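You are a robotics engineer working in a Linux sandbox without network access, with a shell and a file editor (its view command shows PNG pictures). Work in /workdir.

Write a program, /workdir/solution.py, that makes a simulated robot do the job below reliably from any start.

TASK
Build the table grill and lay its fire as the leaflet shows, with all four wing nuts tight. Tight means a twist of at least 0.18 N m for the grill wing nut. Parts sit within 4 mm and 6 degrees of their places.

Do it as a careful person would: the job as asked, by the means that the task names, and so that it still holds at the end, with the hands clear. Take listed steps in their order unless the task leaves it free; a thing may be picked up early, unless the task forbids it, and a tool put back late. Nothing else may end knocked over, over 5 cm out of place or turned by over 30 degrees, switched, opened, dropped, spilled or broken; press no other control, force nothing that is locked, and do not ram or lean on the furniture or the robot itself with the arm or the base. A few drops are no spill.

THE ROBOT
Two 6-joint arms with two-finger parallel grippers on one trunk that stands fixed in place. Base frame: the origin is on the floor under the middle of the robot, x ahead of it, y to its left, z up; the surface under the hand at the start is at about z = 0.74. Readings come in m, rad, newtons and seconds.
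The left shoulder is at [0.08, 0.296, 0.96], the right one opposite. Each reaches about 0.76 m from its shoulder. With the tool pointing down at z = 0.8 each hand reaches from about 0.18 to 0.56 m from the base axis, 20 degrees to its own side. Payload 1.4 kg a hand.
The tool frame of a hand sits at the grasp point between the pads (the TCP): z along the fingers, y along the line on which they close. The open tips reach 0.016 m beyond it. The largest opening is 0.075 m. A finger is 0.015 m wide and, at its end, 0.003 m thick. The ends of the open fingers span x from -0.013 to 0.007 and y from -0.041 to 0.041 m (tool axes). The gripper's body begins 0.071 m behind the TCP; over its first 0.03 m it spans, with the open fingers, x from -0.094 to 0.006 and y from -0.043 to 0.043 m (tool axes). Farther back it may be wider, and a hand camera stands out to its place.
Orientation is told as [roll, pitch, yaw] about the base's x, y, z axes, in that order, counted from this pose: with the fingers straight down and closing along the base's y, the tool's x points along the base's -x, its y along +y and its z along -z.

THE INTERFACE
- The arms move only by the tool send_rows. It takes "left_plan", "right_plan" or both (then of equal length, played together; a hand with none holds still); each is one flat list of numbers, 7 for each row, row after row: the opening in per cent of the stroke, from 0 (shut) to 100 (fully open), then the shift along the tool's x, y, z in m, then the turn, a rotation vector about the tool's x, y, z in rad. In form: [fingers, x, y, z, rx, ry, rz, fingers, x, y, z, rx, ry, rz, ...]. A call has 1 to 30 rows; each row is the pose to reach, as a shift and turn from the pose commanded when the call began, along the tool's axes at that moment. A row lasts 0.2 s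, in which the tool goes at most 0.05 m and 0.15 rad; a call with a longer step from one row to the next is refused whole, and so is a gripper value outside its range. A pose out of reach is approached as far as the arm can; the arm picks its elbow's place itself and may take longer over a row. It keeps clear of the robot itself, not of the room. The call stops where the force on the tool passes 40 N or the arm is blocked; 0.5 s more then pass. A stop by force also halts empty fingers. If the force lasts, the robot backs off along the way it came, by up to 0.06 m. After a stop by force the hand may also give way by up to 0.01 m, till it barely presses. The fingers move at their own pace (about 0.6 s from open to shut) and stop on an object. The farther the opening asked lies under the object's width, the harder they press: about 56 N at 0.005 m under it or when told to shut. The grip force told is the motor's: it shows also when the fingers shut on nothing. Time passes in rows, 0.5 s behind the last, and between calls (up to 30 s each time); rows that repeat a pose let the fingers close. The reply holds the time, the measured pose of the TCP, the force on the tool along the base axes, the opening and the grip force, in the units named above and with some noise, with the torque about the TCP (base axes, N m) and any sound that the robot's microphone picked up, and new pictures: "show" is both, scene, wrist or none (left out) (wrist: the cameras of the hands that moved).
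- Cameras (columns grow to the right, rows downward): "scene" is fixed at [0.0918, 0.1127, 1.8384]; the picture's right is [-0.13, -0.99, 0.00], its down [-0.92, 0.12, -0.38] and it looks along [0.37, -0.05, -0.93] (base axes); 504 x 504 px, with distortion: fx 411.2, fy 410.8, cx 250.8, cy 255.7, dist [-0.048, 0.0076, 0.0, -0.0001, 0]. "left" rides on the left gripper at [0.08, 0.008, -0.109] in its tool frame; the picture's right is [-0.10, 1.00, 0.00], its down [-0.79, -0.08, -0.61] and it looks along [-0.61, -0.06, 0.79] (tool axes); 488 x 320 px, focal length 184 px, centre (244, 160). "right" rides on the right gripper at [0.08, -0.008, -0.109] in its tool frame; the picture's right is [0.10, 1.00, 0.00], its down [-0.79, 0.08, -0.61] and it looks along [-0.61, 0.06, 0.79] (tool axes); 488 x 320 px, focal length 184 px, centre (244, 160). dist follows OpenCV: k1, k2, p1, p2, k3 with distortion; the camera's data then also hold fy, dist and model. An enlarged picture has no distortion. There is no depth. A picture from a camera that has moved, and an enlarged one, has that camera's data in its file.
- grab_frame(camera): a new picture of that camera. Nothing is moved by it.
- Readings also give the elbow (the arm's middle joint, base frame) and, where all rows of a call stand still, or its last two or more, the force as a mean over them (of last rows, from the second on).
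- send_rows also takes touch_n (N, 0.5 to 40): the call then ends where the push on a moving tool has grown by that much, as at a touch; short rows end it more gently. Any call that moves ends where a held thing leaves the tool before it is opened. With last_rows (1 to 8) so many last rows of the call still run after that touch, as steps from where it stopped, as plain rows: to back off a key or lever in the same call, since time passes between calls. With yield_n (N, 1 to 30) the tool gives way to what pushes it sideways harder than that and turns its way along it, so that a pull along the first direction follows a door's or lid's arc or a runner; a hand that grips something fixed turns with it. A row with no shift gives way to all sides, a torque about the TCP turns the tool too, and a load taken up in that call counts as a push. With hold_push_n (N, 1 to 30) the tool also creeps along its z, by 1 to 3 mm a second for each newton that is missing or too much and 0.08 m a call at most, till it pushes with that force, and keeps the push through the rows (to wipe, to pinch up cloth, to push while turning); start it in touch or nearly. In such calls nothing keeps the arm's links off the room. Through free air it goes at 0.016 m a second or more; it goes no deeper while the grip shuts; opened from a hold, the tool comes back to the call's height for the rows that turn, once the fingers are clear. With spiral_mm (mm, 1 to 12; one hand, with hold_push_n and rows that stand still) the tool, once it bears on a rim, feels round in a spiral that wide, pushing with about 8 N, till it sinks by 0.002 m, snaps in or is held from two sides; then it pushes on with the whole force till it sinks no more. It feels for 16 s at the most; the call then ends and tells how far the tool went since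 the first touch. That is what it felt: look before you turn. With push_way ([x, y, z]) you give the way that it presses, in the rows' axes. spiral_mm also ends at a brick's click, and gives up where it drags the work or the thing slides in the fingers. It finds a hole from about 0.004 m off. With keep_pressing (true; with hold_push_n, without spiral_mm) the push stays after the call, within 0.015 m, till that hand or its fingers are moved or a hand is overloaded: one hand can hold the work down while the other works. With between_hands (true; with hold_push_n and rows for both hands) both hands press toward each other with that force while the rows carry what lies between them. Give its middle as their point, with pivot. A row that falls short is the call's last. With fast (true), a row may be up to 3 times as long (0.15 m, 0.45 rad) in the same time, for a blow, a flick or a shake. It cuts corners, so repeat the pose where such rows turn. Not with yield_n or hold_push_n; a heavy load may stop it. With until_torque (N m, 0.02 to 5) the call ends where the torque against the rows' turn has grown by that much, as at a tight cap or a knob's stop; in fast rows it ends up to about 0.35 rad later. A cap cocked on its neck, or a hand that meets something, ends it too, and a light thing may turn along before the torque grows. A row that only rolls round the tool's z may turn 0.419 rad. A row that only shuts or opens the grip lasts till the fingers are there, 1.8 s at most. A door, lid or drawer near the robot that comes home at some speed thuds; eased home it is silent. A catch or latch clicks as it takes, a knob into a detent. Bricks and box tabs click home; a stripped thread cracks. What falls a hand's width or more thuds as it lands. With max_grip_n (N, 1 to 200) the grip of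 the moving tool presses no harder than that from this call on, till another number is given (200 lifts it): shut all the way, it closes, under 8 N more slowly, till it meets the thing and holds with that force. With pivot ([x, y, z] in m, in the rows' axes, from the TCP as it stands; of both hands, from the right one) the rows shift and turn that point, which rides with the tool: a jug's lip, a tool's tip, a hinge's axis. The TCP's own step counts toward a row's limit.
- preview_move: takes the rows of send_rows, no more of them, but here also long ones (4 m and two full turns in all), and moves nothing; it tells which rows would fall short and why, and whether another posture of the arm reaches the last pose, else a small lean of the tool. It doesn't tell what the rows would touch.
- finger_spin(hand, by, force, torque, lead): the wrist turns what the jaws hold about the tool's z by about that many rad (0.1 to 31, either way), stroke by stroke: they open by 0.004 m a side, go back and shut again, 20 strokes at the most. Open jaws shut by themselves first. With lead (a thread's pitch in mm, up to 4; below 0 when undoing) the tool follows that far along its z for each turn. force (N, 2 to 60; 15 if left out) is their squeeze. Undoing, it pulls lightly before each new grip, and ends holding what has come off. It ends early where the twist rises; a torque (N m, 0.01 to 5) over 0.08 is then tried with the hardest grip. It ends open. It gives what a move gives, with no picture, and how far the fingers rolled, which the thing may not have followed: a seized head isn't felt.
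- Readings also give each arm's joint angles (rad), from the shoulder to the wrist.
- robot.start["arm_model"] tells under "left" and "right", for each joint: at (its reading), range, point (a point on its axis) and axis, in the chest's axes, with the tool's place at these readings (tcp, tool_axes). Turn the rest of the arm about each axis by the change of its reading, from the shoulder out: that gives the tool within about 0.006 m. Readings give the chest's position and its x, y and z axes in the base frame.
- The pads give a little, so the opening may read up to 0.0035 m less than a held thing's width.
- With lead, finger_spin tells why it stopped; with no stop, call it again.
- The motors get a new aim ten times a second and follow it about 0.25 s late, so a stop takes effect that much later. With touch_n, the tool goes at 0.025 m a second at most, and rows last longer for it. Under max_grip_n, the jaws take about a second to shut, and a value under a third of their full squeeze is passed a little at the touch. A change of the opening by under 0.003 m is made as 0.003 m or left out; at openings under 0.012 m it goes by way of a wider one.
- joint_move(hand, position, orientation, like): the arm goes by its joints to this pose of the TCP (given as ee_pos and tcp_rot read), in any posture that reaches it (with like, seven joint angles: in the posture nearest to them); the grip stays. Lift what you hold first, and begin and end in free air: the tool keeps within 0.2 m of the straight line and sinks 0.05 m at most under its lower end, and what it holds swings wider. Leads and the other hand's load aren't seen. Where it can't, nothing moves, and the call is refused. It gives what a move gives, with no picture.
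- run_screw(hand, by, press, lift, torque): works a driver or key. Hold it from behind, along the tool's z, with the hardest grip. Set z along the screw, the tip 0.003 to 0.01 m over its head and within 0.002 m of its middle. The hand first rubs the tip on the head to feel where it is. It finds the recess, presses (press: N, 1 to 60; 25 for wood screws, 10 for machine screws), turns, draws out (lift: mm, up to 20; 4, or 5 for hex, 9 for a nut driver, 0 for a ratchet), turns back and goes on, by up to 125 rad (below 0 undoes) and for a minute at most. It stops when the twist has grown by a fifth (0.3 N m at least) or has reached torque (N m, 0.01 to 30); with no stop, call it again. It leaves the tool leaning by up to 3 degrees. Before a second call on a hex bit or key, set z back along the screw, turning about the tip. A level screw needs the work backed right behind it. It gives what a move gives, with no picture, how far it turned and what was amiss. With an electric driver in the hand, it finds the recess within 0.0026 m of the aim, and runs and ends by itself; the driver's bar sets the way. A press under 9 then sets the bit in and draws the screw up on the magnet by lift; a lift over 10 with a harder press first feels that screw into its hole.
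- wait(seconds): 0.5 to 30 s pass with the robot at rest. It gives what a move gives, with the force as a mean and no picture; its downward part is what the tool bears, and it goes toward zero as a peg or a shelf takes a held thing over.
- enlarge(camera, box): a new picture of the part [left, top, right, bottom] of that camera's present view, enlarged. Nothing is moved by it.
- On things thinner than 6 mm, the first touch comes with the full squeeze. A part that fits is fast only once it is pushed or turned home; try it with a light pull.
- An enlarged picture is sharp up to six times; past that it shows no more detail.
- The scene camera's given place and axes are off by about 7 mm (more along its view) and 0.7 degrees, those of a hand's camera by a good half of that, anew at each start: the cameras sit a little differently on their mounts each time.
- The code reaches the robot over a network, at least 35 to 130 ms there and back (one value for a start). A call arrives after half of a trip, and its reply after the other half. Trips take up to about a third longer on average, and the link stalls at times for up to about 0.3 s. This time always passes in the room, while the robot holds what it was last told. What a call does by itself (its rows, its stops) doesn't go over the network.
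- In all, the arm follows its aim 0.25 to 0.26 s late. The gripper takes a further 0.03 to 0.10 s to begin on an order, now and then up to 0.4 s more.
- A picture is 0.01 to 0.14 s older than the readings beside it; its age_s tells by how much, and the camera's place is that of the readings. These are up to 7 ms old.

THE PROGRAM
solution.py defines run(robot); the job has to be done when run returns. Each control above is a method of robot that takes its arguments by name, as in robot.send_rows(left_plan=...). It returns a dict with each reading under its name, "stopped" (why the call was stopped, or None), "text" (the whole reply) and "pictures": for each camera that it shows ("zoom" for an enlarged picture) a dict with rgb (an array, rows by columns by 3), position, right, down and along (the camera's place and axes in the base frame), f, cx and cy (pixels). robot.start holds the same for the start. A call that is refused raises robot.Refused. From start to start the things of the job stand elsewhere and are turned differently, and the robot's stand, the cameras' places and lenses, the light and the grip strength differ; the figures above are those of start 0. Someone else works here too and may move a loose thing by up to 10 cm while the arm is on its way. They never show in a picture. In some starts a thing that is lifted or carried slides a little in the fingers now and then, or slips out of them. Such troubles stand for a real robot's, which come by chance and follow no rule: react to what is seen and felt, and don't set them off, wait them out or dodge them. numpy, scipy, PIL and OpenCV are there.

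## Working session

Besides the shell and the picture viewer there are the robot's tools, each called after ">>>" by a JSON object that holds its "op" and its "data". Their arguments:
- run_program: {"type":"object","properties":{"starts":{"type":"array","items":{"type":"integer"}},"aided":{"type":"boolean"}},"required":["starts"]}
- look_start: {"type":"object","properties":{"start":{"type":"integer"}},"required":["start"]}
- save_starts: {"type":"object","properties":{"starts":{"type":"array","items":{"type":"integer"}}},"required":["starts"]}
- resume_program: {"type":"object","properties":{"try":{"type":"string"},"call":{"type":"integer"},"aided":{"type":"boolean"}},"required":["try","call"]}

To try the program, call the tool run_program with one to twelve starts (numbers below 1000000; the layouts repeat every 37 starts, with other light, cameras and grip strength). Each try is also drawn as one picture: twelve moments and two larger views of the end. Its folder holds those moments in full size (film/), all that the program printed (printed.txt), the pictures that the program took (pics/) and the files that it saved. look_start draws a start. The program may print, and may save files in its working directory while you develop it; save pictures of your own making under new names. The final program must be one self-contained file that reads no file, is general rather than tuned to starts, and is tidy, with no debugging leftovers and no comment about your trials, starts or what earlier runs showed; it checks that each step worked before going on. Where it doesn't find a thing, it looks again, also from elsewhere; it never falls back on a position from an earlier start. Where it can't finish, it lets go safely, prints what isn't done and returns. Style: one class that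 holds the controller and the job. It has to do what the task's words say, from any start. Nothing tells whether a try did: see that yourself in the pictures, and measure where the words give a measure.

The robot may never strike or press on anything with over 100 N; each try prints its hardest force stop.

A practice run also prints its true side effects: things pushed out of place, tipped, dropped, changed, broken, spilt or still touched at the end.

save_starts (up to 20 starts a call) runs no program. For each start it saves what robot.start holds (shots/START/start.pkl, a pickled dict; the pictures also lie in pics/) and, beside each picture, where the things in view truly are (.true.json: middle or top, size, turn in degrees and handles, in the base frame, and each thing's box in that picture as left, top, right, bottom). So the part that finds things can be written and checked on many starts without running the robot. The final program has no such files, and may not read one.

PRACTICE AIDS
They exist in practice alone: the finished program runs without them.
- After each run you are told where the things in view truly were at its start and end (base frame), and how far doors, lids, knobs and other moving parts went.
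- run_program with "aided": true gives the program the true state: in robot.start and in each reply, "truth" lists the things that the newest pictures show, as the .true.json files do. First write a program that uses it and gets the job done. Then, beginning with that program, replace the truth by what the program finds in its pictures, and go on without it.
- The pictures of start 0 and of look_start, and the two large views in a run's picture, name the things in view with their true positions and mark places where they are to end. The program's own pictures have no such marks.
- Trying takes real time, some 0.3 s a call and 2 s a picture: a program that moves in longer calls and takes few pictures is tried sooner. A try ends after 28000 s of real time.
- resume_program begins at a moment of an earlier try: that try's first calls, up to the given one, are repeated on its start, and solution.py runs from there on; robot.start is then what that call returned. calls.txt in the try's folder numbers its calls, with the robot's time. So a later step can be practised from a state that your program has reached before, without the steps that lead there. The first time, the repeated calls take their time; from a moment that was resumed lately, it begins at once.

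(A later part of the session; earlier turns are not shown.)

```bash
cd /workdir && cat src/6_find.py; cat src/dev_show.py; cat src/dev_x8.py; cat ld.py; cat t68.py; cat t69.py
```

```text
    # ------------------------------------------------------------ finding the things

    def all(self, name):
        return [thing for thing in self.things if thing.kind == name]

    def missing(self):
        """How many things of each kind are not known at present, the big ones first."""
        names = "plate, leaflet, bowl, rack, grate, pan, shield stand, leg stand, handle, log, nut, lighter".split(", ")
        names += [KINDS[stand].load[0] for stand in ("leg stand", "shield stand") if self.all(stand)]
        counts = {name: len(getattr(KINDS[name], "seats", [0])) - len(self.all(name)) for name in names}
        return {name: count for name, count in counts.items() if count > 0}

    def forget(self, thing, mistaken=True):
        """Give up a thing, to look for it first where it was thought to be, and warily if that was mistaken."""
        stand = thing.parent in self.all(f"{thing.kind} stand") and thing.parent
        if stand and len(self.group(stand)) > len(self.all(thing.kind)):
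            thing = stand
        if mistaken and thing.parent is None:
            self.phantoms.append(thing)
        self.clues.insert(0, (thing.kind, self.where(thing)[:2, 3]))
        self.things = [other for other in self.things if other is not thing and other.parent is not thing]
        for arm in self.arms:
            if arm.held is thing:
                arm.held, arm.bias = None, arm.empty_bias

    def distance(self, point):
        """How far a point is from the nearer arm's foot."""
        return min(norm(point[:2] - arm.foot[:2, 3]) for arm in self.arms)

    def stock(self, stand, view=None):
        """Enter missing parts in the empty places of their stand; with a view, only those that it shows there."""
        name, _, spots = KINDS[stand.kind].load
        for spot in np.array(spots) * MM:
            if name in self.missing() and all(norm(part.place[:3, 3] - spot) > 0.01 for part in self.group(stand)[1:]):
                part = self.add_thing(name, stand, pose(spot), spread_of((0.6, 0.6, 0.2), (10, 10, 20)))
                if view and self.measure(view, part, least=0.6, wide=True).score < 0.6:
                    self.things.remove(part)

    def adopt(self, view, name, place, rest, askew):
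        """Enter a thing that a view shows at this place, with its load if it is a stand."""
        thing, upright = self.add_thing(name, None, place, 1.5 * ASKEW), place @ inv(rest)
        if not askew:
            self.lay(thing, flat(*upright[:2, 3], TABLE, yaw_of(upright)) @ rest, 12)
        if KINDS[name].load:
            self.stock(thing)
        self.measure(view, thing, least=0.2)
        self.sites.append(upright[:2, 3])
        if name == "plate":
            self.plate = thing

    def gather(self, view, names, least, area=WORK_AREA, fallen=False, lodged=False):
        """Enter those missing things of these kinds that a view shows; with fallen, however they lie."""
        for name in [name for name in self.missing() if name in names]:
            eye, screens, found = self.where(view.camera), self.screens(view.camera), []
            phantoms, count = [old.place for old in self.phantoms if old.kind == name], self.missing().get(name, 0)
            for rest, askew in lies_of(name, fallen, lodged):
                for merit, place in recognise(view, eye, name, screens, area, rest, 2 * (count + 2 - askew), askew):
                    errors = sum(norm((old - place)[:2, 3]) + norm((old - place)[2, :3]) / 8 < 0.025 for old in phantoms)
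                    found.append((merit - 0.12 * min(errors, 2) - 0.07 * askew, place, rest, askew))
            for merit, place, rest, askew in sorted(found, key=lambda find: 0.1 * (find[2][2, 2] < 0.7) - find[0]):
                if merit > least and name in self.missing() and self.possible(name, place, askew):
                    if merit * exposure(view, name, inv(eye) @ place, self.screens(view.camera)) > least:
                        self.adopt(view, name, place, rest, askew)
            for stand in self.all(f"{name} stand"):
                self.stock(stand, view)

    def possible(self, name, place, askew):
        """Whether a kind of thing can be at a place: within reach, in no other thing and, if askew, held up."""
        body = KINDS[name].body
        points = apply(place, np.r_[body.cloud, body.inner])
        gap = min(clearance(body, apply(inv(place), self.cloud())),
                  *(clearance(thing.body, apply(inv(self.where(thing)), points)) for thing in self.things))
        near = self.distance(place[:3, 3]) < 0.7 + body.high[:2].max()
        return near and gap > -0.006 and not (askew and abs(min(gap, points[:, 2].min() - TABLE)) > 0.006)

    def survey(self, names, fallen=False):
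        """Look for things with the scene camera."""
        self.park(*self.arms)
        lens = self.robot.start["pictures"]["scene"]
        corners = np.vstack([block(*WORK_AREA.T, (TABLE, TABLE + 0.05)), (0.85, 0, 1.0)])
        self.gather(self.picture_of(self.scene, corners, zoom=2.9 * 411 / lens["f"]), names, 0.55, fallen=fallen)

    def viewpoints(self, arm, target, distance):
        """Tool poses from which the hand's camera sees a point past the fingers, with their costs, the best first."""
        heading = np.arctan2(*(target - arm.foot[:3, 3])[1::-1])
        sighted = arm.mount[:3, 3] + distance * np.array([-0.29, 0, 0.957])
        tools = np.array([tool_pose(target, heading + yaw, tilt) @ pose(-sighted)
                          for yaw in np.arange(-1.75, 1.8, 0.25) for tilt in np.arange(-0.3, 0.8, 0.15)])
        room = leeway(self.posture(arm, tools))
        slant = np.arccos((((tools @ arm.mount)[:, 2, 3] - target[2]) / distance).clip(-1, 1))
        costs = slant ** 2 + 3 * (0.25 - room).clip(0)
        cloud = self.hazards(arm)
        load = arm.held and (arm.held.body, arm.held.place)
        return ((costs[i], tools[i]) for i in np.argsort(costs)[:120]
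                if room[i] > 0.05 and hand_clearance(tools[i], STROKE, cloud, load, 0.04) > 0.03)

    def visit(self, target, distance):
        """Bring the free hand's camera that is best placed for it over a point. Gives its arm, if one gets there."""
        choices = [(*found, arm) for arm in self.arms if not arm.held
                   for found in islice(self.viewpoints(arm, target, distance), 1)]
        if not choices:
            return None
        _, tool, arm = min(choices, key=lambda choice: choice[0])
        self.open_to(arm, STROKE)
        self.travel(arm, tool)
        return arm

    def scan(self, spot, names=(), least=0.6, fallen=False, lodged=False):
        """Check the things round a spot of the table with a hand's camera, and look for missing ones there."""
        arm = self.visit(np.r_[spot[:2], TABLE], 0.32)
        if not arm:
            return
        view, lost = self.picture(arm.camera, ((0, 0), (488, 300)), 1.9), []
        near = [thing for thing in self.things if thing.parent is None and thing.kind not in ("trunk", "leaflet")
                and norm(thing.place[:2, 3] - spot[:2]) < 0.2]
        for thing in near:
            fit = self.measure(view, thing, least=0.55, wide=True)
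            shown = exposure(view, thing.kind, fit.T, self.screens(view.camera, self.group(thing)))
            if fit.score < 0.42 and shown == 1:
                lost.append(thing.kind)
                if thing is not self.plate:
                    self.forget(thing)
        self.gather(view, set(names) & {"leaflet"}, least)
        area = np.clip(spot[:2] + np.array([[-1], [1]]) * (0.14 if lodged else 0.22), *WORK_AREA)
        self.gather(view, [*names, *lost], least, area, fallen, lodged)
        if "plate" in lost:
            self.find_plate()

    def confirm(self, part, least, lodged):
        """Find a part that was seen from afar anew from near by, where it shows better how it lies."""
        arm = self.visit(part.place[:3, 3], 0.21)
        if arm:
            view = self.picture_of(arm.camera, self.corners(part), 0.07, zoom=2.9)
            self.things.remove(part)
            count = len(self.things)
            self.gather(view, [part.kind], least, part.place[:2, 3] + np.array([[-0.06], [0.06]]), True, lodged)
            if len(self.things) == count:
                self.phantoms.append(part)

    def search(self, names, fallen=False, sweeps=1):
        """Look for the missing things of these kinds: where they were, from above, on other things, then all over."""
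        def scan(spots, least, lodged=False):
            for spot in spots:
                known = list(self.things)
                wanted = [name for name in self.missing() if name in names and (name in ORDER or not lodged)]
                if wanted and spot is None:
                    self.survey(wanted, fallen)
                elif wanted:
                    self.scan(spot, wanted, least, fallen, lodged)
                for part in [thing for thing in self.things if thing not in known]:
                    if fallen and part.kind in ORDER and not part.parent and part.body.high[0] < 0.03:
                        self.confirm(part, least - 0.1, lodged)

        def nearest(spots):
            return sorted(spots, key=lambda spot: sum(norm(spot - clue) for clue in clues))

        clues = [spot for name, spot in self.clues if name in names][:2]
        scan(clues and [*clues, None], 0.6)
        big = [thing for thing in self.things[1:] if fallen and not thing.parent and 0.06 < thing.body.high[0] < 0.13]
        for least, shift in [(0.6, np.zeros(2)), (0.47, np.array([0.05, 0.1]))][:sweeps]:
            spots = nearest([*clues, *SWEEP] + shift)
            scan(spots[:4], least)
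            scan(nearest(thing.place[:2, 3] + shift / 3 for thing in big)[:3], least, True)
            scan(spots[4:], least)
        self.clues = [(name, spot) for name, spot in self.clues if name in self.missing()]

    def find_plate(self):
        """Find the foot plate again, with all that stands on it, after it has been shifted."""
        place = self.where(self.plate)
        arm = self.visit(place[:3, 3], 0.32)
        view = self.picture_of(arm.camera if arm else self.scene, self.corners(self.plate), 0.12)
        screens = self.screens(view.camera, self.group(self.plate))
        area = place[:2, 3] + np.array([[-0.13], [0.13]])
        spots = [spot for _, spot in recognise(view, self.where(view.camera), "plate", screens, area)]
        for spot in [*spots, place]:
            yaw = yaw_of(place) + wrap(yaw_of(spot) - yaw_of(place), PI)
            self.lay(self.plate, flat(*spot[:2, 3], TABLE, yaw), 5)
            if self.measure(view, self.plate, least=0.55).score > 0.55:
                return
        raise RuntimeError("the foot plate is not found again")

    def calibrate(self, arm):
        """Learn where the fingers are in the camera's view, then the arm's errors from views of the foot plate."""
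        self.travel(arm, tool_pose((0.3, 0.33 * arm.side, 0.89), 0, -0.25))
        for opening in (STROKE, 0.025, 0.05):
            self.set_fingers(arm, opening)
            view = self.picture(arm.camera, ((164, 105), (324, 210)), 3)
            view.faint = 0.14
            self.measure(view, arm.tool, list(zip(FINGER_TIPS, finger_places(arm.width))), 0.3)
        done = []
        for distance in (0.30, 0.25, 0.22):
            tools = [tool for _, tool in islice(self.viewpoints(arm, self.where(self.plate)[:3, 3], distance), 40)]
            if tools:
                done.append(max(tools, key=lambda tool: min([norm(rotvec(inv(tool) @ t)) for t in done], default=0)))
                self.travel(arm, done[-1])
                if self.look(arm.camera, self.plate, margin=0.05 / len(done)).score < SEEN:
                    self.find_plate()

    def best_of(self, view, thing, places, spread):
        """Measure a thing from that one of these places from which it fits a view best; if none does, it stays."""
        before, fits = (thing.place, self.cov.copy()), []
        self.doubt(thing, spread)
        for thing.place in places:
            fits.append(self.fit(view, thing, [(thing.body, np.eye(4))], self.screens(view.camera, [thing])))
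        most = max(len(fit.points) for fit in fits)
        thing.place = places[np.argmax([fit.score * min(len(fit.points), 0.5 * most) for fit in fits])]
        fit = self.measure(view, thing)
        if fit.score < SEEN:
            thing.place, self.cov = before
        return fit

    def examine(self, view, part, wide=True):
        """Measure a part; a doubtful nut, whose hub fits in any turn, is tried in other turns as well."""
        fit = self.measure(view, part, least=KINDS[part.kind].seen, wide=wide)
        if part.kind == "nut" and fit.score < 0.63 and len(fit.points):
            places = [part.place @ flat(0, 0, 0, turn) for turn in np.arange(-4, 4) * PI / 8]
            return self.best_of(view, part, places, spread_of(1.5, (0, 0, 120)))
        return fit
def show(d,plan):
    T=d.where(plan.part)@plan.take; U=(d.goal(plan.part.kind,plan.seat) if hasattr(plan,'seat') else getattr(plan,'spot',plan.part.place))@plan.hold
    d.log('PLAN',plan.part.name,plan.arm.name,'cost %.1f'%plan.cost,'seat',plan.seat[:2,3]*1000 if hasattr(plan,'seat') else 'table','pad',apply(plan.hold,PAD)*1000,'tilt %.0f'%np.degrees(np.arcsin(-T[2,0])),'yaws %.0f %.0f'%(np.degrees(yaw_of(T@DOWN)),np.degrees(yaw_of(U@DOWN))),'%.0f %.0f'%(plan.opening*1000,plan.release*1000),'lean %.2f'%rotvec(inv(plan.hold)@plan.take)[0],'from',d.where(plan.part)[:2,3]*1000)
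def off(d,plan,tag): d.log('  ',tag,d.offset(plan.arm,plan.seat)*1000,'F',d.robot.last[plan.arm.name+'_contact_force'])
def body(d):
    d.nt=0; d.log('LEFT',d.build()); d.finish()
def run(robot): dev_run(robot,body,7200)
import sys,pickle; sys.path.insert(0,'/workdir')
import importlib, numpy as np, subprocess
subprocess.run(['python3','/workdir/mk.py'],capture_output=True)
import lib
from lib import *
np.set_printoptions(precision=1,suppress=True,linewidth=200)
def load(run,n):
    st,n,start=pickle.load(open(f'/workdir/runs/{run}/ck/{n}.pkl','rb'))
    g=GrillBuilder.__new__(GrillBuilder); g.__dict__.update(st); g.robot=Bag(start=start)
    for f in g.frames:
        if hasattr(f,'kind'): f.body=KINDS[f.kind].body
    return g
import json,functools
@functools.cache
def zooms(run):
    import os
    p=sorted(int(f.split('_')[0]) for f in os.listdir(f'/workdir/runs/{run}/pics') if f.endswith('zoom.json'))
    return dict(zip((int(l.split()[0]) for l in open(f'/workdir/runs/{run}/calls.txt') if 'enlarge' in l),p))
def tile(run,n):
    b=f'/workdir/runs/{run}/pics/%03d_zoom'%zooms(run)[n]; t=json.load(open(b+'.json')); t['rgb']=cv2.imread(b+'.png')[...,::-1]; return t
def view_at(g,run,n,arm):
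    import os
    ts=[tile(run,n)]
    while n-1 in zooms(run) and not os.path.exists(f'/workdir/runs/{run}/o/%04d.jpg'%(n-1)) and len(ts)<12: n-=1; ts.insert(0,tile(run,n))
    v=lib.view_of(ts); v.camera=arm.camera if arm else g.scene
    if arm: g.note_posture(arm,v.told@inv(arm.mount))
    return v
def overlay(view,fits,path):
    im=(255*(np.clip(view.rgb,0,255)/255.)**.7).astype(np.uint8)[...,::-1].copy()
    for f in fits:
        for p,w in zip(project(view,apply(f.T,f.points)),f.fits):
            cv2.circle(im,tuple((p*16).round().astype(int).tolist()),8,(0,255,0) if w>.3 else (255,0,255),-1,cv2.LINE_AA,4)
    cv2.imwrite(path,im)
from ld import *
import time
g=load('061_start64',1533)
part=g.loose('lighter')[0]; print(g.where(part)[:3,3]*1000)
for zs in ([24],[27],[29]):
    KINDS['lighter'].grips=[(0,0,z,a,18,0) for z in zs for a in np.arange(12)*PI/12]; grips_of.cache_clear()
    for G in (g,load('060_start27',1695)):
        part=G.loose('lighter')[0]; known={}; p=G.plan(part,[G.where(part)],0,known=known); print(zs,p and (p.cost,p.opening),max(known.values()))
g=load('061_start43',817); part=g.loose('leg')[0]
for t in g.things:
    if t.kind in('leg','plate','leg stand','shield stand'): print(t.kind,g.where(t)[:3,3]*1000,g.where(t)[:3,2],'%.0f'%np.degrees(yaw_of(g.where(t))))
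known={}; p=g.plan(part,[g.where(part)],0,known=known,checks=2000); print(p,len(known),max(known.values()))
for way in np.c_[ring(1.0), np.zeros(16)]:
    s=g.shifts(part,way); h=g.hooks(part,way) if s else []
    print(way[:2],np.array([c for c,_ in s]),[round(x[0],1) for x in h[:2]])
# re-run gather on recorded views after a slip
from ld import *
import time,re
def ck(run,n):
    import os
    return max(k for k in (int(f[:-4]) for f in os.listdir(f'runs/{run}/ck')) if k<=n)
def test(run,name,n0,count=6,lodged=False):
    L=[l for l in open(f'runs/{run}/log.txt') if l[0].isdigit() and int(l.split()[0])>=n0]
    import os
    ns=sorted(int(f[:4]) for f in os.listdir(f'runs/{run}/o') if int(f[:4])>n0)[:count]; ims=[]
    for n in ns:
        g=load(run,ck(run,n0))
        ref=[l for l in L if 'FORGET '+name in l][0]; nm=' '.join(ref.split()[3:5])
        g.things=[t for t in g.things if t.name!=nm]
        t=tile(run,n); pos=np.array(t['position'])
        calls=[l for l in open(f'runs/{run}/calls.log') if int(l.split()[0])<n][-1]
        arm=None if pos[2]>1.5 else g.arms['right' in calls.split('}')[0]]
        for a in g.arms:
            a.parked=a is not arm; a.width=.075
            if a.parked: a.joints.q=np.array([1.5*a.side,.2,.15,-.35,-.55*a.side,-1.9*a.side])
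        v=view_at(g,run,n,arm); area=WORK_AREA
        if arm:
            spot=np.array(re.findall(r'-?[\d.]+',[l for l in L if ' scan ' in l and int(l.split()[0])<n][-1].split('[')[1]),float)*MM
            for th in g.things[1:]:
                if th.parent is None and norm(th.place[:2,3]-spot)<.2 and th.kind!='leaflet': g.measure(v,th,least=.55,wide=True)
            area=np.clip(spot+np.array([[-.22],[.22]]),*WORK_AREA)
        res=[]; old=lib.recognise
        def rec(*a):
            r=old(*a); res.extend((m,a[-1]) for m,p in r[:1]); return r
        lib.recognise=rec; t0=time.time(); k=len(g.things); g.gather(v,[name],.6,area,True,lodged); lib.recognise=old
        print(n,arm and arm.name,'%.0fs'%(time.time()-t0),' '.join('%.2f'%m for m,a in res),[(apply(g.where(t),t.body.centre)*1000,g.where(t)[2,:3]*100,t.parent is not None,'%.1f'%(apply(g.where(t),t.body.cloud)[:,2].min()*1000-740)) for t in g.things[k:]])
        if g.things[k:]: pickle.dump((g.things[k].place),open(f'/tmp/pl_{run}_{n}.pkl','wb'))
if __name__=='__main__':
    a=sys.argv; test(a[1],a[2],int(a[3]),int(a[4]))
```

```bash
cd /workdir && cat src/2_parts.py; cat src/dev_base.py
```

```text
# ---------------------------------------------------------------- the parts (mm, origin at the middle of the foot)

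CORNERS = [(100, 55), (100, -55), (-100, 55), (-100, -55)]
PLATE = ([block(120, 75, (2, 6))] + walls(76.8, 41.8, 2.4, (6, 10.2))
         + mirrored(walls(8.6, 8.6, 2.7, (6, 24), CORNERS[0]), 0, 1))
PAN_RIMS = [[(70 + r, 0), *ring(r, (70, 35), 12)[:4], (0, 35 + r)] for r in (5, 3.5)]
PAN = [block(73.5, 38.5, (0, 2))] + mirrored(
    [prism([rim[k + i] for rim in PAN_RIMS for i in (0, 1)], 0, 16) for k in range(5)], 0, 1)
LEG = [block(8, 8, (0, 62)), np.r_[prism(ring(3), 62, 89), prism(ring(2), 89, 90)]]
STUD_TIP = (0, 0, 0.088)
POCKETS = mirrored([block((31.5, 34.5), (50, 54), (20, 45)), block((55.5, 58.5), (50, 54), (20, 45)),
                    block((31.5, 58.5), (54, 57), (20, 45))], 0)
BOWL = (walls(82, 47, 3, (0, 45)) + mirrored([block(82, (39, 47), (0, 3))], 1)
        + mirrored([block((85, 115), 68, (42, 45))], 0) + POCKETS)
HANDLE = [block(11, 70, (0, 14))]
NUT = [prism(ring(8), 0, 10)] + mirrored([prism([(5, 1), (8, 1), (17, 8), (17, 18), (9, 18), (5, 10)], -2, 2, 1)], 0)
GRATE = (mirrored([block((76, 80), 45.5, (0, 5))], 0) + mirrored([block(76, (41.5, 45.5), (0, 5))], 1)
         + [block(76, (y - 3.4, y + 3.4), (0, 5)) for y in range(-33, 34, 11)]
         + mirrored([block((x - 1.25, x + 1.25), (12, 28.4), (5, 15)) for x in (17.2, 34.8, 69.5)], 0, 1))
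LOG = [prism(ring(16, (0, 13.86), 6), -25, 25, 1)]
LIGHTER = [np.r_[prism(ring(9, sides=24), 2.4, 27.6), prism(ring(8, sides=24), 0, 30)]]
RACK = ([prism(ring(1.5, (k * 9.8, 6.3), 12), -49.5, 49.5, 1) for k in range(-8, 9)]
        + mirrored([block(80, (42.4, 45.6), (0, 4.6))], 1)
        + mirrored([prism(ring(2.5, (68.4, 34.3), 12), -19, 19, 1)], 0)
        + mirrored([prism(ring(2.5, (68.4, 22), 12), 6.3, 31.3)], 0, 1))
SHIELD = ([prism([(s * x, z) for s in (1, -1) for x, z in ((70, 20), (70, 62), (55, 78))], -1.5, 1.5, 1)]
          + mirrored([block((35, 55), 1.5, (0, 20))], 0))
LEG_STAND = [block(85, 18, (0, 20))]
SOCKET = np.array([(1, 1), (-1, 1), (-1, -1), (1, -1)]) * 8.9
SHIELD_STAND = [block(66, 20, (0, 20))]
LEAFLET = [prism([(15 * k + x, 25.6 * k + z) for k in (strip, strip + 1) for x, z in ((0, 2), (3, 0))], -209, 209, 1)
           for strip in range(10)]
TRUNK = ([block((60, 166), 430, (z, z + 12)) for z in range(776, 872, 12)]
         + mirrored([prism(ring(72, (60, 300), 8), z, z + 30) for z in range(880, 1000, 30)], 1))

# Colours as log(R/G), log(G/B), log(G), less those of the table top: the mean, then the scatter.
STEEL = (-0.16, -0.23, 0.35), (0.06, 0.1, 0.7)
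IRON = (-0.14, -0.23, -1.0), (0.08, 0.12, 0.6)
PAPER = (-0.14, -0.14, 0.5), (0.1, 0.14, 0.8)
RED = (0.7, -0.08, -0.85), (0.3, 0.18, 0.8)
BEECH = (0.09, 0.15, 0.0), (0.055, 0.085, 0.65)
WOOL = (0.03, 0.27, 0.07), (0.055, 0.11, 0.65)
BRASS = (0.13, 0.6, -0.15), (0.13, 0.28, 0.8)
SEEN = 0.5  # the score from which a fit to a picture is believed, unless a kind has its own


def kind(solids, colour, period=PI, holes=(), spacing=1.5, bars=None, load=None, faces=1, **more):
    """A kind of thing; it is the same when turned by the period about z, or rolled about y to one of so many faces.

    Bars is a box that holds a row of like edges, which count less since one is easily taken for the next.
    A stand is known by its load.
    """
    body = looks = shape(solids, holes, spacing)
    if bars is not None:
        body.span[((body.points > bars.min(0) * MM) & (body.points < bars.max(0) * MM)).all(1)] *= 0.15
    if load:
        loaded = [solid + place for place in load[2] for solid in load[1]]
        looks, inner = shape(solids + loaded), shape(loaded).inner
        looks.inner = inner[inner[:, 2] > body.high[2]]
    handling = {"clear": more.get("lead", 0) + 20, "play": 1.2, "push": 9, "squeeze": 200, "toll": 8, "guided": True,
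                "grips": [], "aslant": [], "lying": [], "seen": SEEN, **more}
    middle = body.box.mean(0)
    rolls = [pose(middle, (0, 2 * PI * face / faces, 0)) @ pose(-middle) for face in range(faces)]
    return Bag(body=body, looks=looks, colour=np.array(colour), period=period, rolls=rolls, load=load, **handling)


# Seats are places on the foot plate. Clear is how far over its seat a part is in free air, lead where it meets what
# guides it, play how well it is lined up there, and push how much deeper it is then aimed.
# Guided parts cannot end off their seats.
# A grip is the point between the pads, the angle of the line they close on, the width there and a cost;
# those listed as aslant may lean across the part, or lie askew on a nut's wing, since the pads square it up;
# that takes a toll for each rad. Those listed as lying are aslant grips on a part that has fallen over.
KINDS = {
    "trunk": kind(TRUNK, IRON, spacing=8),
    "plate": kind(PLATE, STEEL),
    "leaflet": kind(LEAFLET, PAPER, 2 * PI, spacing=4),
    "leg stand": kind(LEG_STAND, IRON, PI, [(SOCKET + (x, 0), 24) for x in range(-66, 67, 44)],
                      load=("leg", LEG, [(x, 0, 4) for x in range(-66, 67, 44)])),
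    "shield stand": kind(SHIELD_STAND, IRON, load=("shield", SHIELD, [(0, 0, 4)])),
    "pan": kind(PAN, STEEL, seats=[(0, 0, 6)], lead=4.2,
                grips=[(x, y, 12, PI / 2, 1.5, abs(x) / 60) for x in (0, 30, -30, 55, -55) for y in (39.25, -39.25)]
                + [(x, 0, 12, 0, 1.5, 1) for x in (74.25, -74.25)]),
    "leg": kind(LEG, IRON, PI / 2, seats=[(*corner, 6) for corner in CORNERS], lead=17.6, play=0.6, push=10,
                grips=[(0, 0, z, angle, 16, abs(z - 44) / 40) for angle in (0, PI / 2) for z in (44, 53)],
                lying=[(0, 0, 48, angle, 16, 1) for angle in (0, PI / 2)]),
    "bowl": kind(BOWL, RED, 2 * PI, [(ring(4, corner), 45) for corner in CORNERS], seats=[(0, 0, 26)],
                 clear=80, lead=28, push=20,
                 aslant=[(x, y, 28, PI / 2, 3, abs(x) / 30) for x in (0, 18, -18, 40, -40, 65, -65)
                         for y in (48.5, -48.5)]),
    "handle": kind(HANDLE, BEECH, PI, [(ring(3.8, (0, y)), 14) for y in (55, -55)], seats=[(100, 0, 71), (-100, 0, 71)],
                   lead=25, play=0.9, faces=2,
                   grips=[(0, y, 9, 0, 22, abs(y) / 40) for y in (0, 22, -22)],
                   aslant=[(0, y, 11, 0, 22, 3 + abs(y) / 40) for y in (0, 25, -25)]),
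    "nut": kind(NUT, BRASS, PI, [(ring(3.3), 10)], 1.0, seats=[(*corner, 85) for corner in CORNERS], lead=11, play=0.6,
                grips=[(0, 0, 8, PI / 2, 16, 0), (0, 0, 12, 0, 34, 0.8), (0, 0, 8.5, 0, 34, 2)],
                aslant=[(x, 0, 16, PI / 2, 4, 6) for x in (15, -15)]),
    "grate": kind(GRATE, IRON, bars=block(75, 43, (-1, 5.1)), seats=[(0, 0, 29)], lead=42, play=0.9, push=6,
                  grips=[(x, y, 12.3, 0, 37, abs(x) / 25) for x in (0, 52.15, -52.15) for y in (18, -18)]),
    "log": kind(LOG, IRON, faces=6, seen=0.43, seats=[(x, 0, 34) for x in (0, 52, -52)],
                lead=10, push=13, squeeze=25, guided=False,
                grips=[(0, 0, 15, PI / 2, 50, 0)] + [(0, y, 14, 0, 32, 2 + abs(y) / 8) for y in (0, 15, -15)]),
    "lighter": kind(LIGHTER, WOOL, PI / 12, spacing=1.0, seats=[(26, 0, 34), (-26, 0, 34)],
                    lead=20, push=23, squeeze=20, guided=False,
                    grips=[(0, 0, z, angle, 18, (z - 24) / 2) for angle in np.arange(12) * PI / 12 for z in (24, 29)]),
    "rack": kind(RACK, STEEL, seats=[(0, 0, 66.2)], lead=5,
                 grips=[(x, y, 18, *way) for x in (68.4, -68.4)
                        for y, *way in ((0, PI / 2, 49, 0), (22, 0, 5, 0.5), (-22, 0, 5, 0.5))]),
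    "shield": kind(SHIELD, IRON, seats=[(0, 52, 51)], lead=20, play=0.6, toll=25,
                   grips=[(x, 0, 62, PI / 2, 3, (x / 25) ** 2) for x in (0, 20, -20, 40, -40)],
                   aslant=[(x, 0, 75, PI / 2, 3, 2 + (x / 12) ** 2) for x in (0, 12, -12, 24, -24)]),
}
ORDER = ["pan", "leg", "bowl", "handle", "nut", "grate", "log", "lighter", "rack", "shield"]
THREAD = 0.006  # how far over its seat a nut meets the thread, whose pitch is 1 mm
TURNS = 38  # rad from there till it is tight
NUT_GRIP = (0, 0, 0.0105)
TIGHT = 0.38  # N m as read, with the wrist's friction


def turns_of(name, place):
    """A pose in all the turns about its z that come to the same for a kind of part; a nut may have any."""
    period = PI / 12 if name == "nut" else KINDS[name].period
    return [place @ flat(0, 0, 0, turn) for turn in np.arange(0, 6.2, period)]


def grounded(body, turn):
    """The pose in which a body with this turn stands on the ground, its centre over the origin."""
    T = pose(turn=turn) @ pose(-body.centre)
    return raised(T, -apply(T, np.vstack(body.solids))[:, 2].min())


def leaning(body, rest):
    """A pose on the way from upright to a rest, from which a body safely tips back upright."""
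    poses = [grounded(body, share * rotvec(rest)) for share in np.arange(0, 1, 0.02)]
    return raised(poses[int(0.65 * np.argmax(np.diff([apply(T, body.centre)[2] for T in poses]) < 0))], 0.003)


@cache
def rests_of(name):
    """The different poses in which a kind of part can lie on the table and be taken, the upright one first."""
    this, rests = KINDS[name], [] if name == "shield" else [np.eye(4)]
    if rests and this.body.high[0] > 0.03:
        return rests
    planes = ConvexHull(np.vstack(this.body.solids) - this.body.centre).equations
    normals, depths = planes[:, :3], -planes[:, 3]
    stable = (normals * depths[:, None] @ normals.T - depths).max(1) < 0.00002
    ways = np.random.default_rng(0).normal(size=(2000, 3))
    shares = np.bincount((ways @ normals.T / depths * stable).argmax(1), minlength=len(depths)) / len(ways)
    found = {}
    for normal, depth, share in zip(normals, depths, shares):
        level = next((level for level in found if abs(level - depth) < 0.0005), depth)
        if share:
            found.setdefault(level, [0, normal])[0] += share
    for share, normal in sorted(found.values(), key=lambda rest: -rest[0])[:3]:
        rest = grounded(this.body, Rotation.align_vectors([-UP], [normal])[0].as_matrix())
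        if share > 0.12 and max((rest @ roll)[2, 2] for roll in this.rolls) < 0.99:
            rests.append(rest)
    return rests


def lies_of(name, fallen, lodged):
    """The poses over the origin from which a kind of thing is looked for, and whether it may be askew from each.

    A long part that has fallen may be propped up at one side; a lodged one lies on top of other things.
    """
    if not fallen or name not in ORDER:
        return [(np.eye(4), False)]
    body, rests = KINDS[name].body, rests_of(name)
    if lodged:
        return [(raised(rest, level), True) for rest in rests for level in np.arange(0.008, 0.09, 0.016)]
    lies = [(rest, False) for rest in rests]
    for rest, axis, rise in product(rests, (0, 1), (0.016, -0.016, 0.045, -0.045)):
        length = np.ptp(apply(rest, body.box)[:, 1 - axis])
        if length > 0.07 and (rise > 0 or rest[2, 2] < 0.99 or KINDS[name].period > PI):
            lies.append((grounded(body, (pose(turn=np.eye(3)[axis] * rise / length) @ rest)[:3, :3]), True))
    return lies
# ---- dev only
import pickle, time, signal, os, sys, traceback, json
np.set_printoptions(precision=1, suppress=True, linewidth=200)
class Tap:
    def __init__(s, robot): s.r=robot; s.start=robot.start; s.Refused=robot.Refused; s.n=0; s.t=0; s.f=open('calls.log','w'); s.last=robot.start; s.true={}
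    def __getattr__(s, name):
        def f(**k):
            r=getattr(s.r,name)(**k); s.n+=1; s.t=r.get('time',s.t)
            tr=r.get('truth')
            if tr:
                tr=tr['things'] if isinstance(tr,dict) else tr
                for n in {t['name'] for t in tr}: s.true[n]=[t for t in tr if t['name']==n]
            if name!='enlarge':
                s.last=r
                extra={a:(len(b)//7 if a.endswith('plan') else b) for a,b in k.items() if a not in('position','orientation')}
                keep=[l for l in r['text'].split('\n') if not l.startswith(('left_','right_','chest','time'))]
                h='left' if 'left_plan' in k or k.get('hand')=='left' else 'right'
                print(s.n,s.t,name,extra,r['stopped'],r[h+'_contact_force'],r[h+'_ft_torque'],r[h+'_grip_width'],r[h+'_grip_force'],keep,file=s.f,flush=True)
            return r
        return f
def overlay(view,fits,path):
    im=(255*(np.clip(view.rgb,0,255)/255.)**.7).astype(np.uint8)[...,::-1].copy()
    for f in fits:
        for p,w in zip(project(view,apply(f.T,f.points)),f.fits):
            cv2.circle(im,tuple((p*16).round().astype(int).tolist()),8,(0,255,0) if w>.3 else (255,0,255),-1,cv2.LINE_AA,4)
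    cv2.imwrite(path,im,[cv2.IMWRITE_JPEG_QUALITY,88])
class Dev(GrillBuilder):
    def __init__(s, robot, resume=None):
        tap=Tap(robot); s.t0=time.time(); s.logf=open('log.txt','w'); os.makedirs('o',exist_ok=True); os.makedirs('ck',exist_ok=True)
        if resume:
            st,n,start=pickle.load(open(resume,'rb')); s.__dict__.update(st); tap.n=n; tap.start=start; s.robot=tap
            for t in s.things: t.body=KINDS[t.kind].body
            for a in s.arms: a.__dict__.setdefault('friction',FRICTION)
            [s.__dict__.setdefault(k,[]) for k in('clues','tried','phantoms')]; s.clues=[c for c in s.clues if isinstance(c,tuple)]; s.prepared=1; s.__dict__.setdefault('drags',0); s.nt=0
            if not s.__dict__.get('sites'): s.sites=[s.where(t)[:2,3] for t in s.things if t.kind!='trunk']
            for f in s.frames:
                if hasattr(f,'kind'): f.body=KINDS[f.kind].body
            s.reply=robot.start
        else: super().__init__(tap)
    def log(s,*a): print('%d %.0fs'%(s.robot.n,s.robot.t),*a,file=s.logf,flush=True)
    def checkpoint(s,tag):
        st={k:v for k,v in s.__dict__.items() if k not in('robot','logf','t0','reply') and not callable(v)}
        fs=[f for f in s.frames if hasattr(f,'kind')]
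        for t in fs: t.body=None
        pickle.dump((st,s.robot.n,s.robot.start),open(f'ck/{s.robot.n}.pkl','wb'))
        for t in fs: t.body=KINDS[t.kind].body
        s.log('== CHECKPOINT',tag,'real %.0f cpu %.0f'%(time.time()-s.t0,time.process_time()))
    def picture(s,*a,**k):
        v=super().picture(*a,**k); v.n=s.robot.n; v.shown=[]; return v
    def measure(s,view,frame,*a,**k):
        f=super().measure(view,frame,*a,**k); view.shown.append(f); overlay(view,view.shown,'o/%04d.jpg'%view.n)
        s.log('   see',frame.name,'%.2f'%f.score,len(f.points),f.step*1000,'m%.1f'%norm(f.moved)); return f
    def send(s,arm,aims,**k):
        r=super().send(arm,aims,**k)
        if r and 'torque' not in r: s.log('   STOP',r)
        return r
    def anchor(s,arm):
        had=arm.aim is not None; T=s.where(arm.tool); n=s.robot.n; super().anchor(arm); m=(s.where(arm.tool)-T)[:3,3]*1000
        if n==s.robot.n: s.log('  ANCHOR refused')
        elif had and norm(m)>2: s.log('  anchor moved',m)
    def move(s,arm,tool,*a,**k):
        r=super().move(arm,tool,*a,**k)
        if 'force' in k: s.log('  forced',np.array(k['force']),'z %.1f'%(s.where(arm.tool)[2,3]*1000),'off',(s.where(arm.tool)-tool)[:3,3]*1000,'F',s.reply[arm.name+'_contact_force'],'w %.1f'%(arm.width*1000),s.reply[arm.name+'_grip_force'])
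        return r
    def terr(s,part):
        def one(p):
            key={'plate':'foot plate','leg':'grill leg','nut':'wing nut','lighter':'firelighter'}.get(p.kind,p.kind)
            c=[t for n,l in s.robot.true.items() if n.endswith(key) for t in l]
            if not c: return None
            T=s.where(p); e=apply(T,(p.body.low+p.body.high)/2*(0,0,1)); t=min(c,key=lambda t:norm(np.array(t['centre'])-e))
            return np.r_[(e-t['centre'])*1000,np.degrees(wrap(yaw_of(T)-np.radians(t['yaw']),KINDS[p.kind].period))],t['tilt']
        ref=[b for b in s.all('bowl') if b.seat is not None and b is not part]
        a,b=one(part),one(ref[0] if ref else s.plate)
        return '' if a is None or b is None else 'E'+str(a[0]-b[0])+'t%d'%a[1]
    def take(s,plan):
        show(s,plan); super().take(plan); s.log('  held',unstep(pose(-PAD)@plan.part.place@plan.hold@pose(PAD))*1000,'w%.1f'%(plan.arm.width*1000))
    def lower(s,plan,shift,*a):
        o=super().lower(plan,shift,*a); s.log('  lower',np.array(shift)*1000,'->',o*1000,'F%.0f'%s.reply[plan.arm.name+'_contact_force'][2],s.terr(plan.part)); return o
    def nudge(s,arm,tool,points,upward):
        m=lambda:(apply(s.where(arm.tool),points)-apply(tool,points)).mean(0)*1000
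        a=m(); q=arm.joints.q; r=super().nudge(arm,tool,points,upward); s.log('   see nudge',a,'->',m(),(arm.joints.q-q)*1000); return r
    def leave(s,plan):
        super().leave(plan); s.log('RESULT',unstep(inv(plan.seat)@plan.part.place)*1000,s.terr(plan.part))
    def find_wings(s,arm,nut):
        super().find_wings(arm,nut); s.log('   see wings',(nut.place-nut.seat)[:3,3]*1000,'yaw %.0f'%np.degrees(wrap(yaw_of(s.where(nut)),PI)))
    def stroke(s,arm,nut,tilt,first,last):
        w=arm.width; m=(apply(s.where(arm.tool),PAD)-apply(s.where(nut),NUT_GRIP))*1000; r=super().stroke(arm,nut,tilt,first,last)
        s.log('  stroke %s tilt %.1f %.2f>%.2f at %.2f sum %.1f w %.0f T %.2f h %.1f'%(arm.name[0],tilt,first,last,s.hand_yaw(arm,last),nut.turned,w*1000,s.reply[arm.name+'_ft_torque'][2],(nut.place-nut.seat)[2,3]*1000),m,r); return r
    def set_down(s,arm,spot,rest=np.eye(4)): s.log('RELAY to',spot[:3,3]*1000,'%.0f'%np.degrees(yaw_of(spot)),'up %.2f'%rest[2,2]); return super().set_down(arm,spot,rest)
    def adopt(s,view,name,place,rest,lodged):
        if s.robot.t>30: s.log('ADOPT',name,place[:3,3]*1000,'up',place[2,:3]*100,'askew'*int(lodged))
        return super().adopt(view,name,place,rest,lodged)
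    def advance(s,name):
        try: r=super().advance(name)
        except Exception as e:
            s.log('TROUBLE',name,repr(e)[:200],[f.name for f in traceback.extract_tb(e.__traceback__)][2:])
            s.nt=getattr(s,'nt',0)+1
            if s.nt>getattr(s,'most',7): raise TimeoutError('too many troubles')
            raise
        s.checkpoint(('DONE ' if r else 'piece ')+name); return r
    def recover(s):
        try: super().recover()
        except Exception as e:
            s.log('TROUBLE in recover',repr(e)[:200],[f.name for f in traceback.extract_tb(e.__traceback__)][2:]); raise
        s.checkpoint('recovered')
    def prepare(s):
        if getattr(s,'prepared',0): return
        super().prepare(); s.prepared=1; s.checkpoint('prepared %s'%s.missing())
    def set_in(s,plan):
        try: super().set_in(plan)
        except Exception as e: s.log('  set_in failed',repr(e)[:200]); raise
    def forget(s,t,m=True): m and s.log('FORGET',t.name,s.where(t)[:3,3]*1000); super().forget(t,m)
    def scan(s,spot,*a,**k): s.log('  scan',np.array(spot[:2])*1000); super().scan(spot,*a,**k)
    def sitting(s,arm,parts):
        r=super().sitting(arm,parts); s.log('  sitting',[(p.kind,round(p.score,2),p in r) for p in parts]); return r
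    def drag(s,plan):
        a=s.where(plan.part); T=a@plan.take
        s.log('DRAG',plan.part.name,plan.arm.name,a[:2,3]*1000,'by',plan.shift[:2]*1000,'at',apply(plan.take,(0.0015,0,.016))*1000,'lean %.0f p %.0f'%(np.degrees(np.arccos(-T[2,2])),plan.press))
        old=list(s.things)
        try: super().drag(plan)
        finally: s.log('  dragged',[((s.where(p)-a)[:2,3]*1000,'%.0f'%np.degrees(wrap(yaw_of(p.place)-yaw_of(a),PI))) for p in s.loose(plan.part.kind) if p not in old])
def dev_run(robot, body, limit, resume=None):
    def boom(*a): raise TimeoutError('watchdog')
    signal.signal(signal.SIGALRM,boom); signal.alarm(limit); cv2.setNumThreads(1)
    if robot.start.get('time',1)>0:
        import glob
        for f in sorted(glob.glob('/workdir/runs/*/log.txt'))[::-1][:60]:
            for l in open(f):
                w=l.split()
                if not resume and 'CHECKPOINT' in l and abs(float(w[1][:-1])-robot.start['time'])<1.6:
                    ck=os.path.dirname(f)+'/ck/%s.pkl'%w[0]; st=pickle.load(open(ck,'rb'))[0]
                    if all(norm((a.foot@chain(a.joints.q)[0])[:3,3]-robot.start[a.name+'_ee_pos'])<.004 for a in st['arms']): resume=ck
        print(resume); assert resume
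    d=Dev(robot,resume)
    try: body(d)
    except Exception: d.log(traceback.format_exc()); print(traceback.format_exc()[-32:])
    d.checkpoint('end')
```

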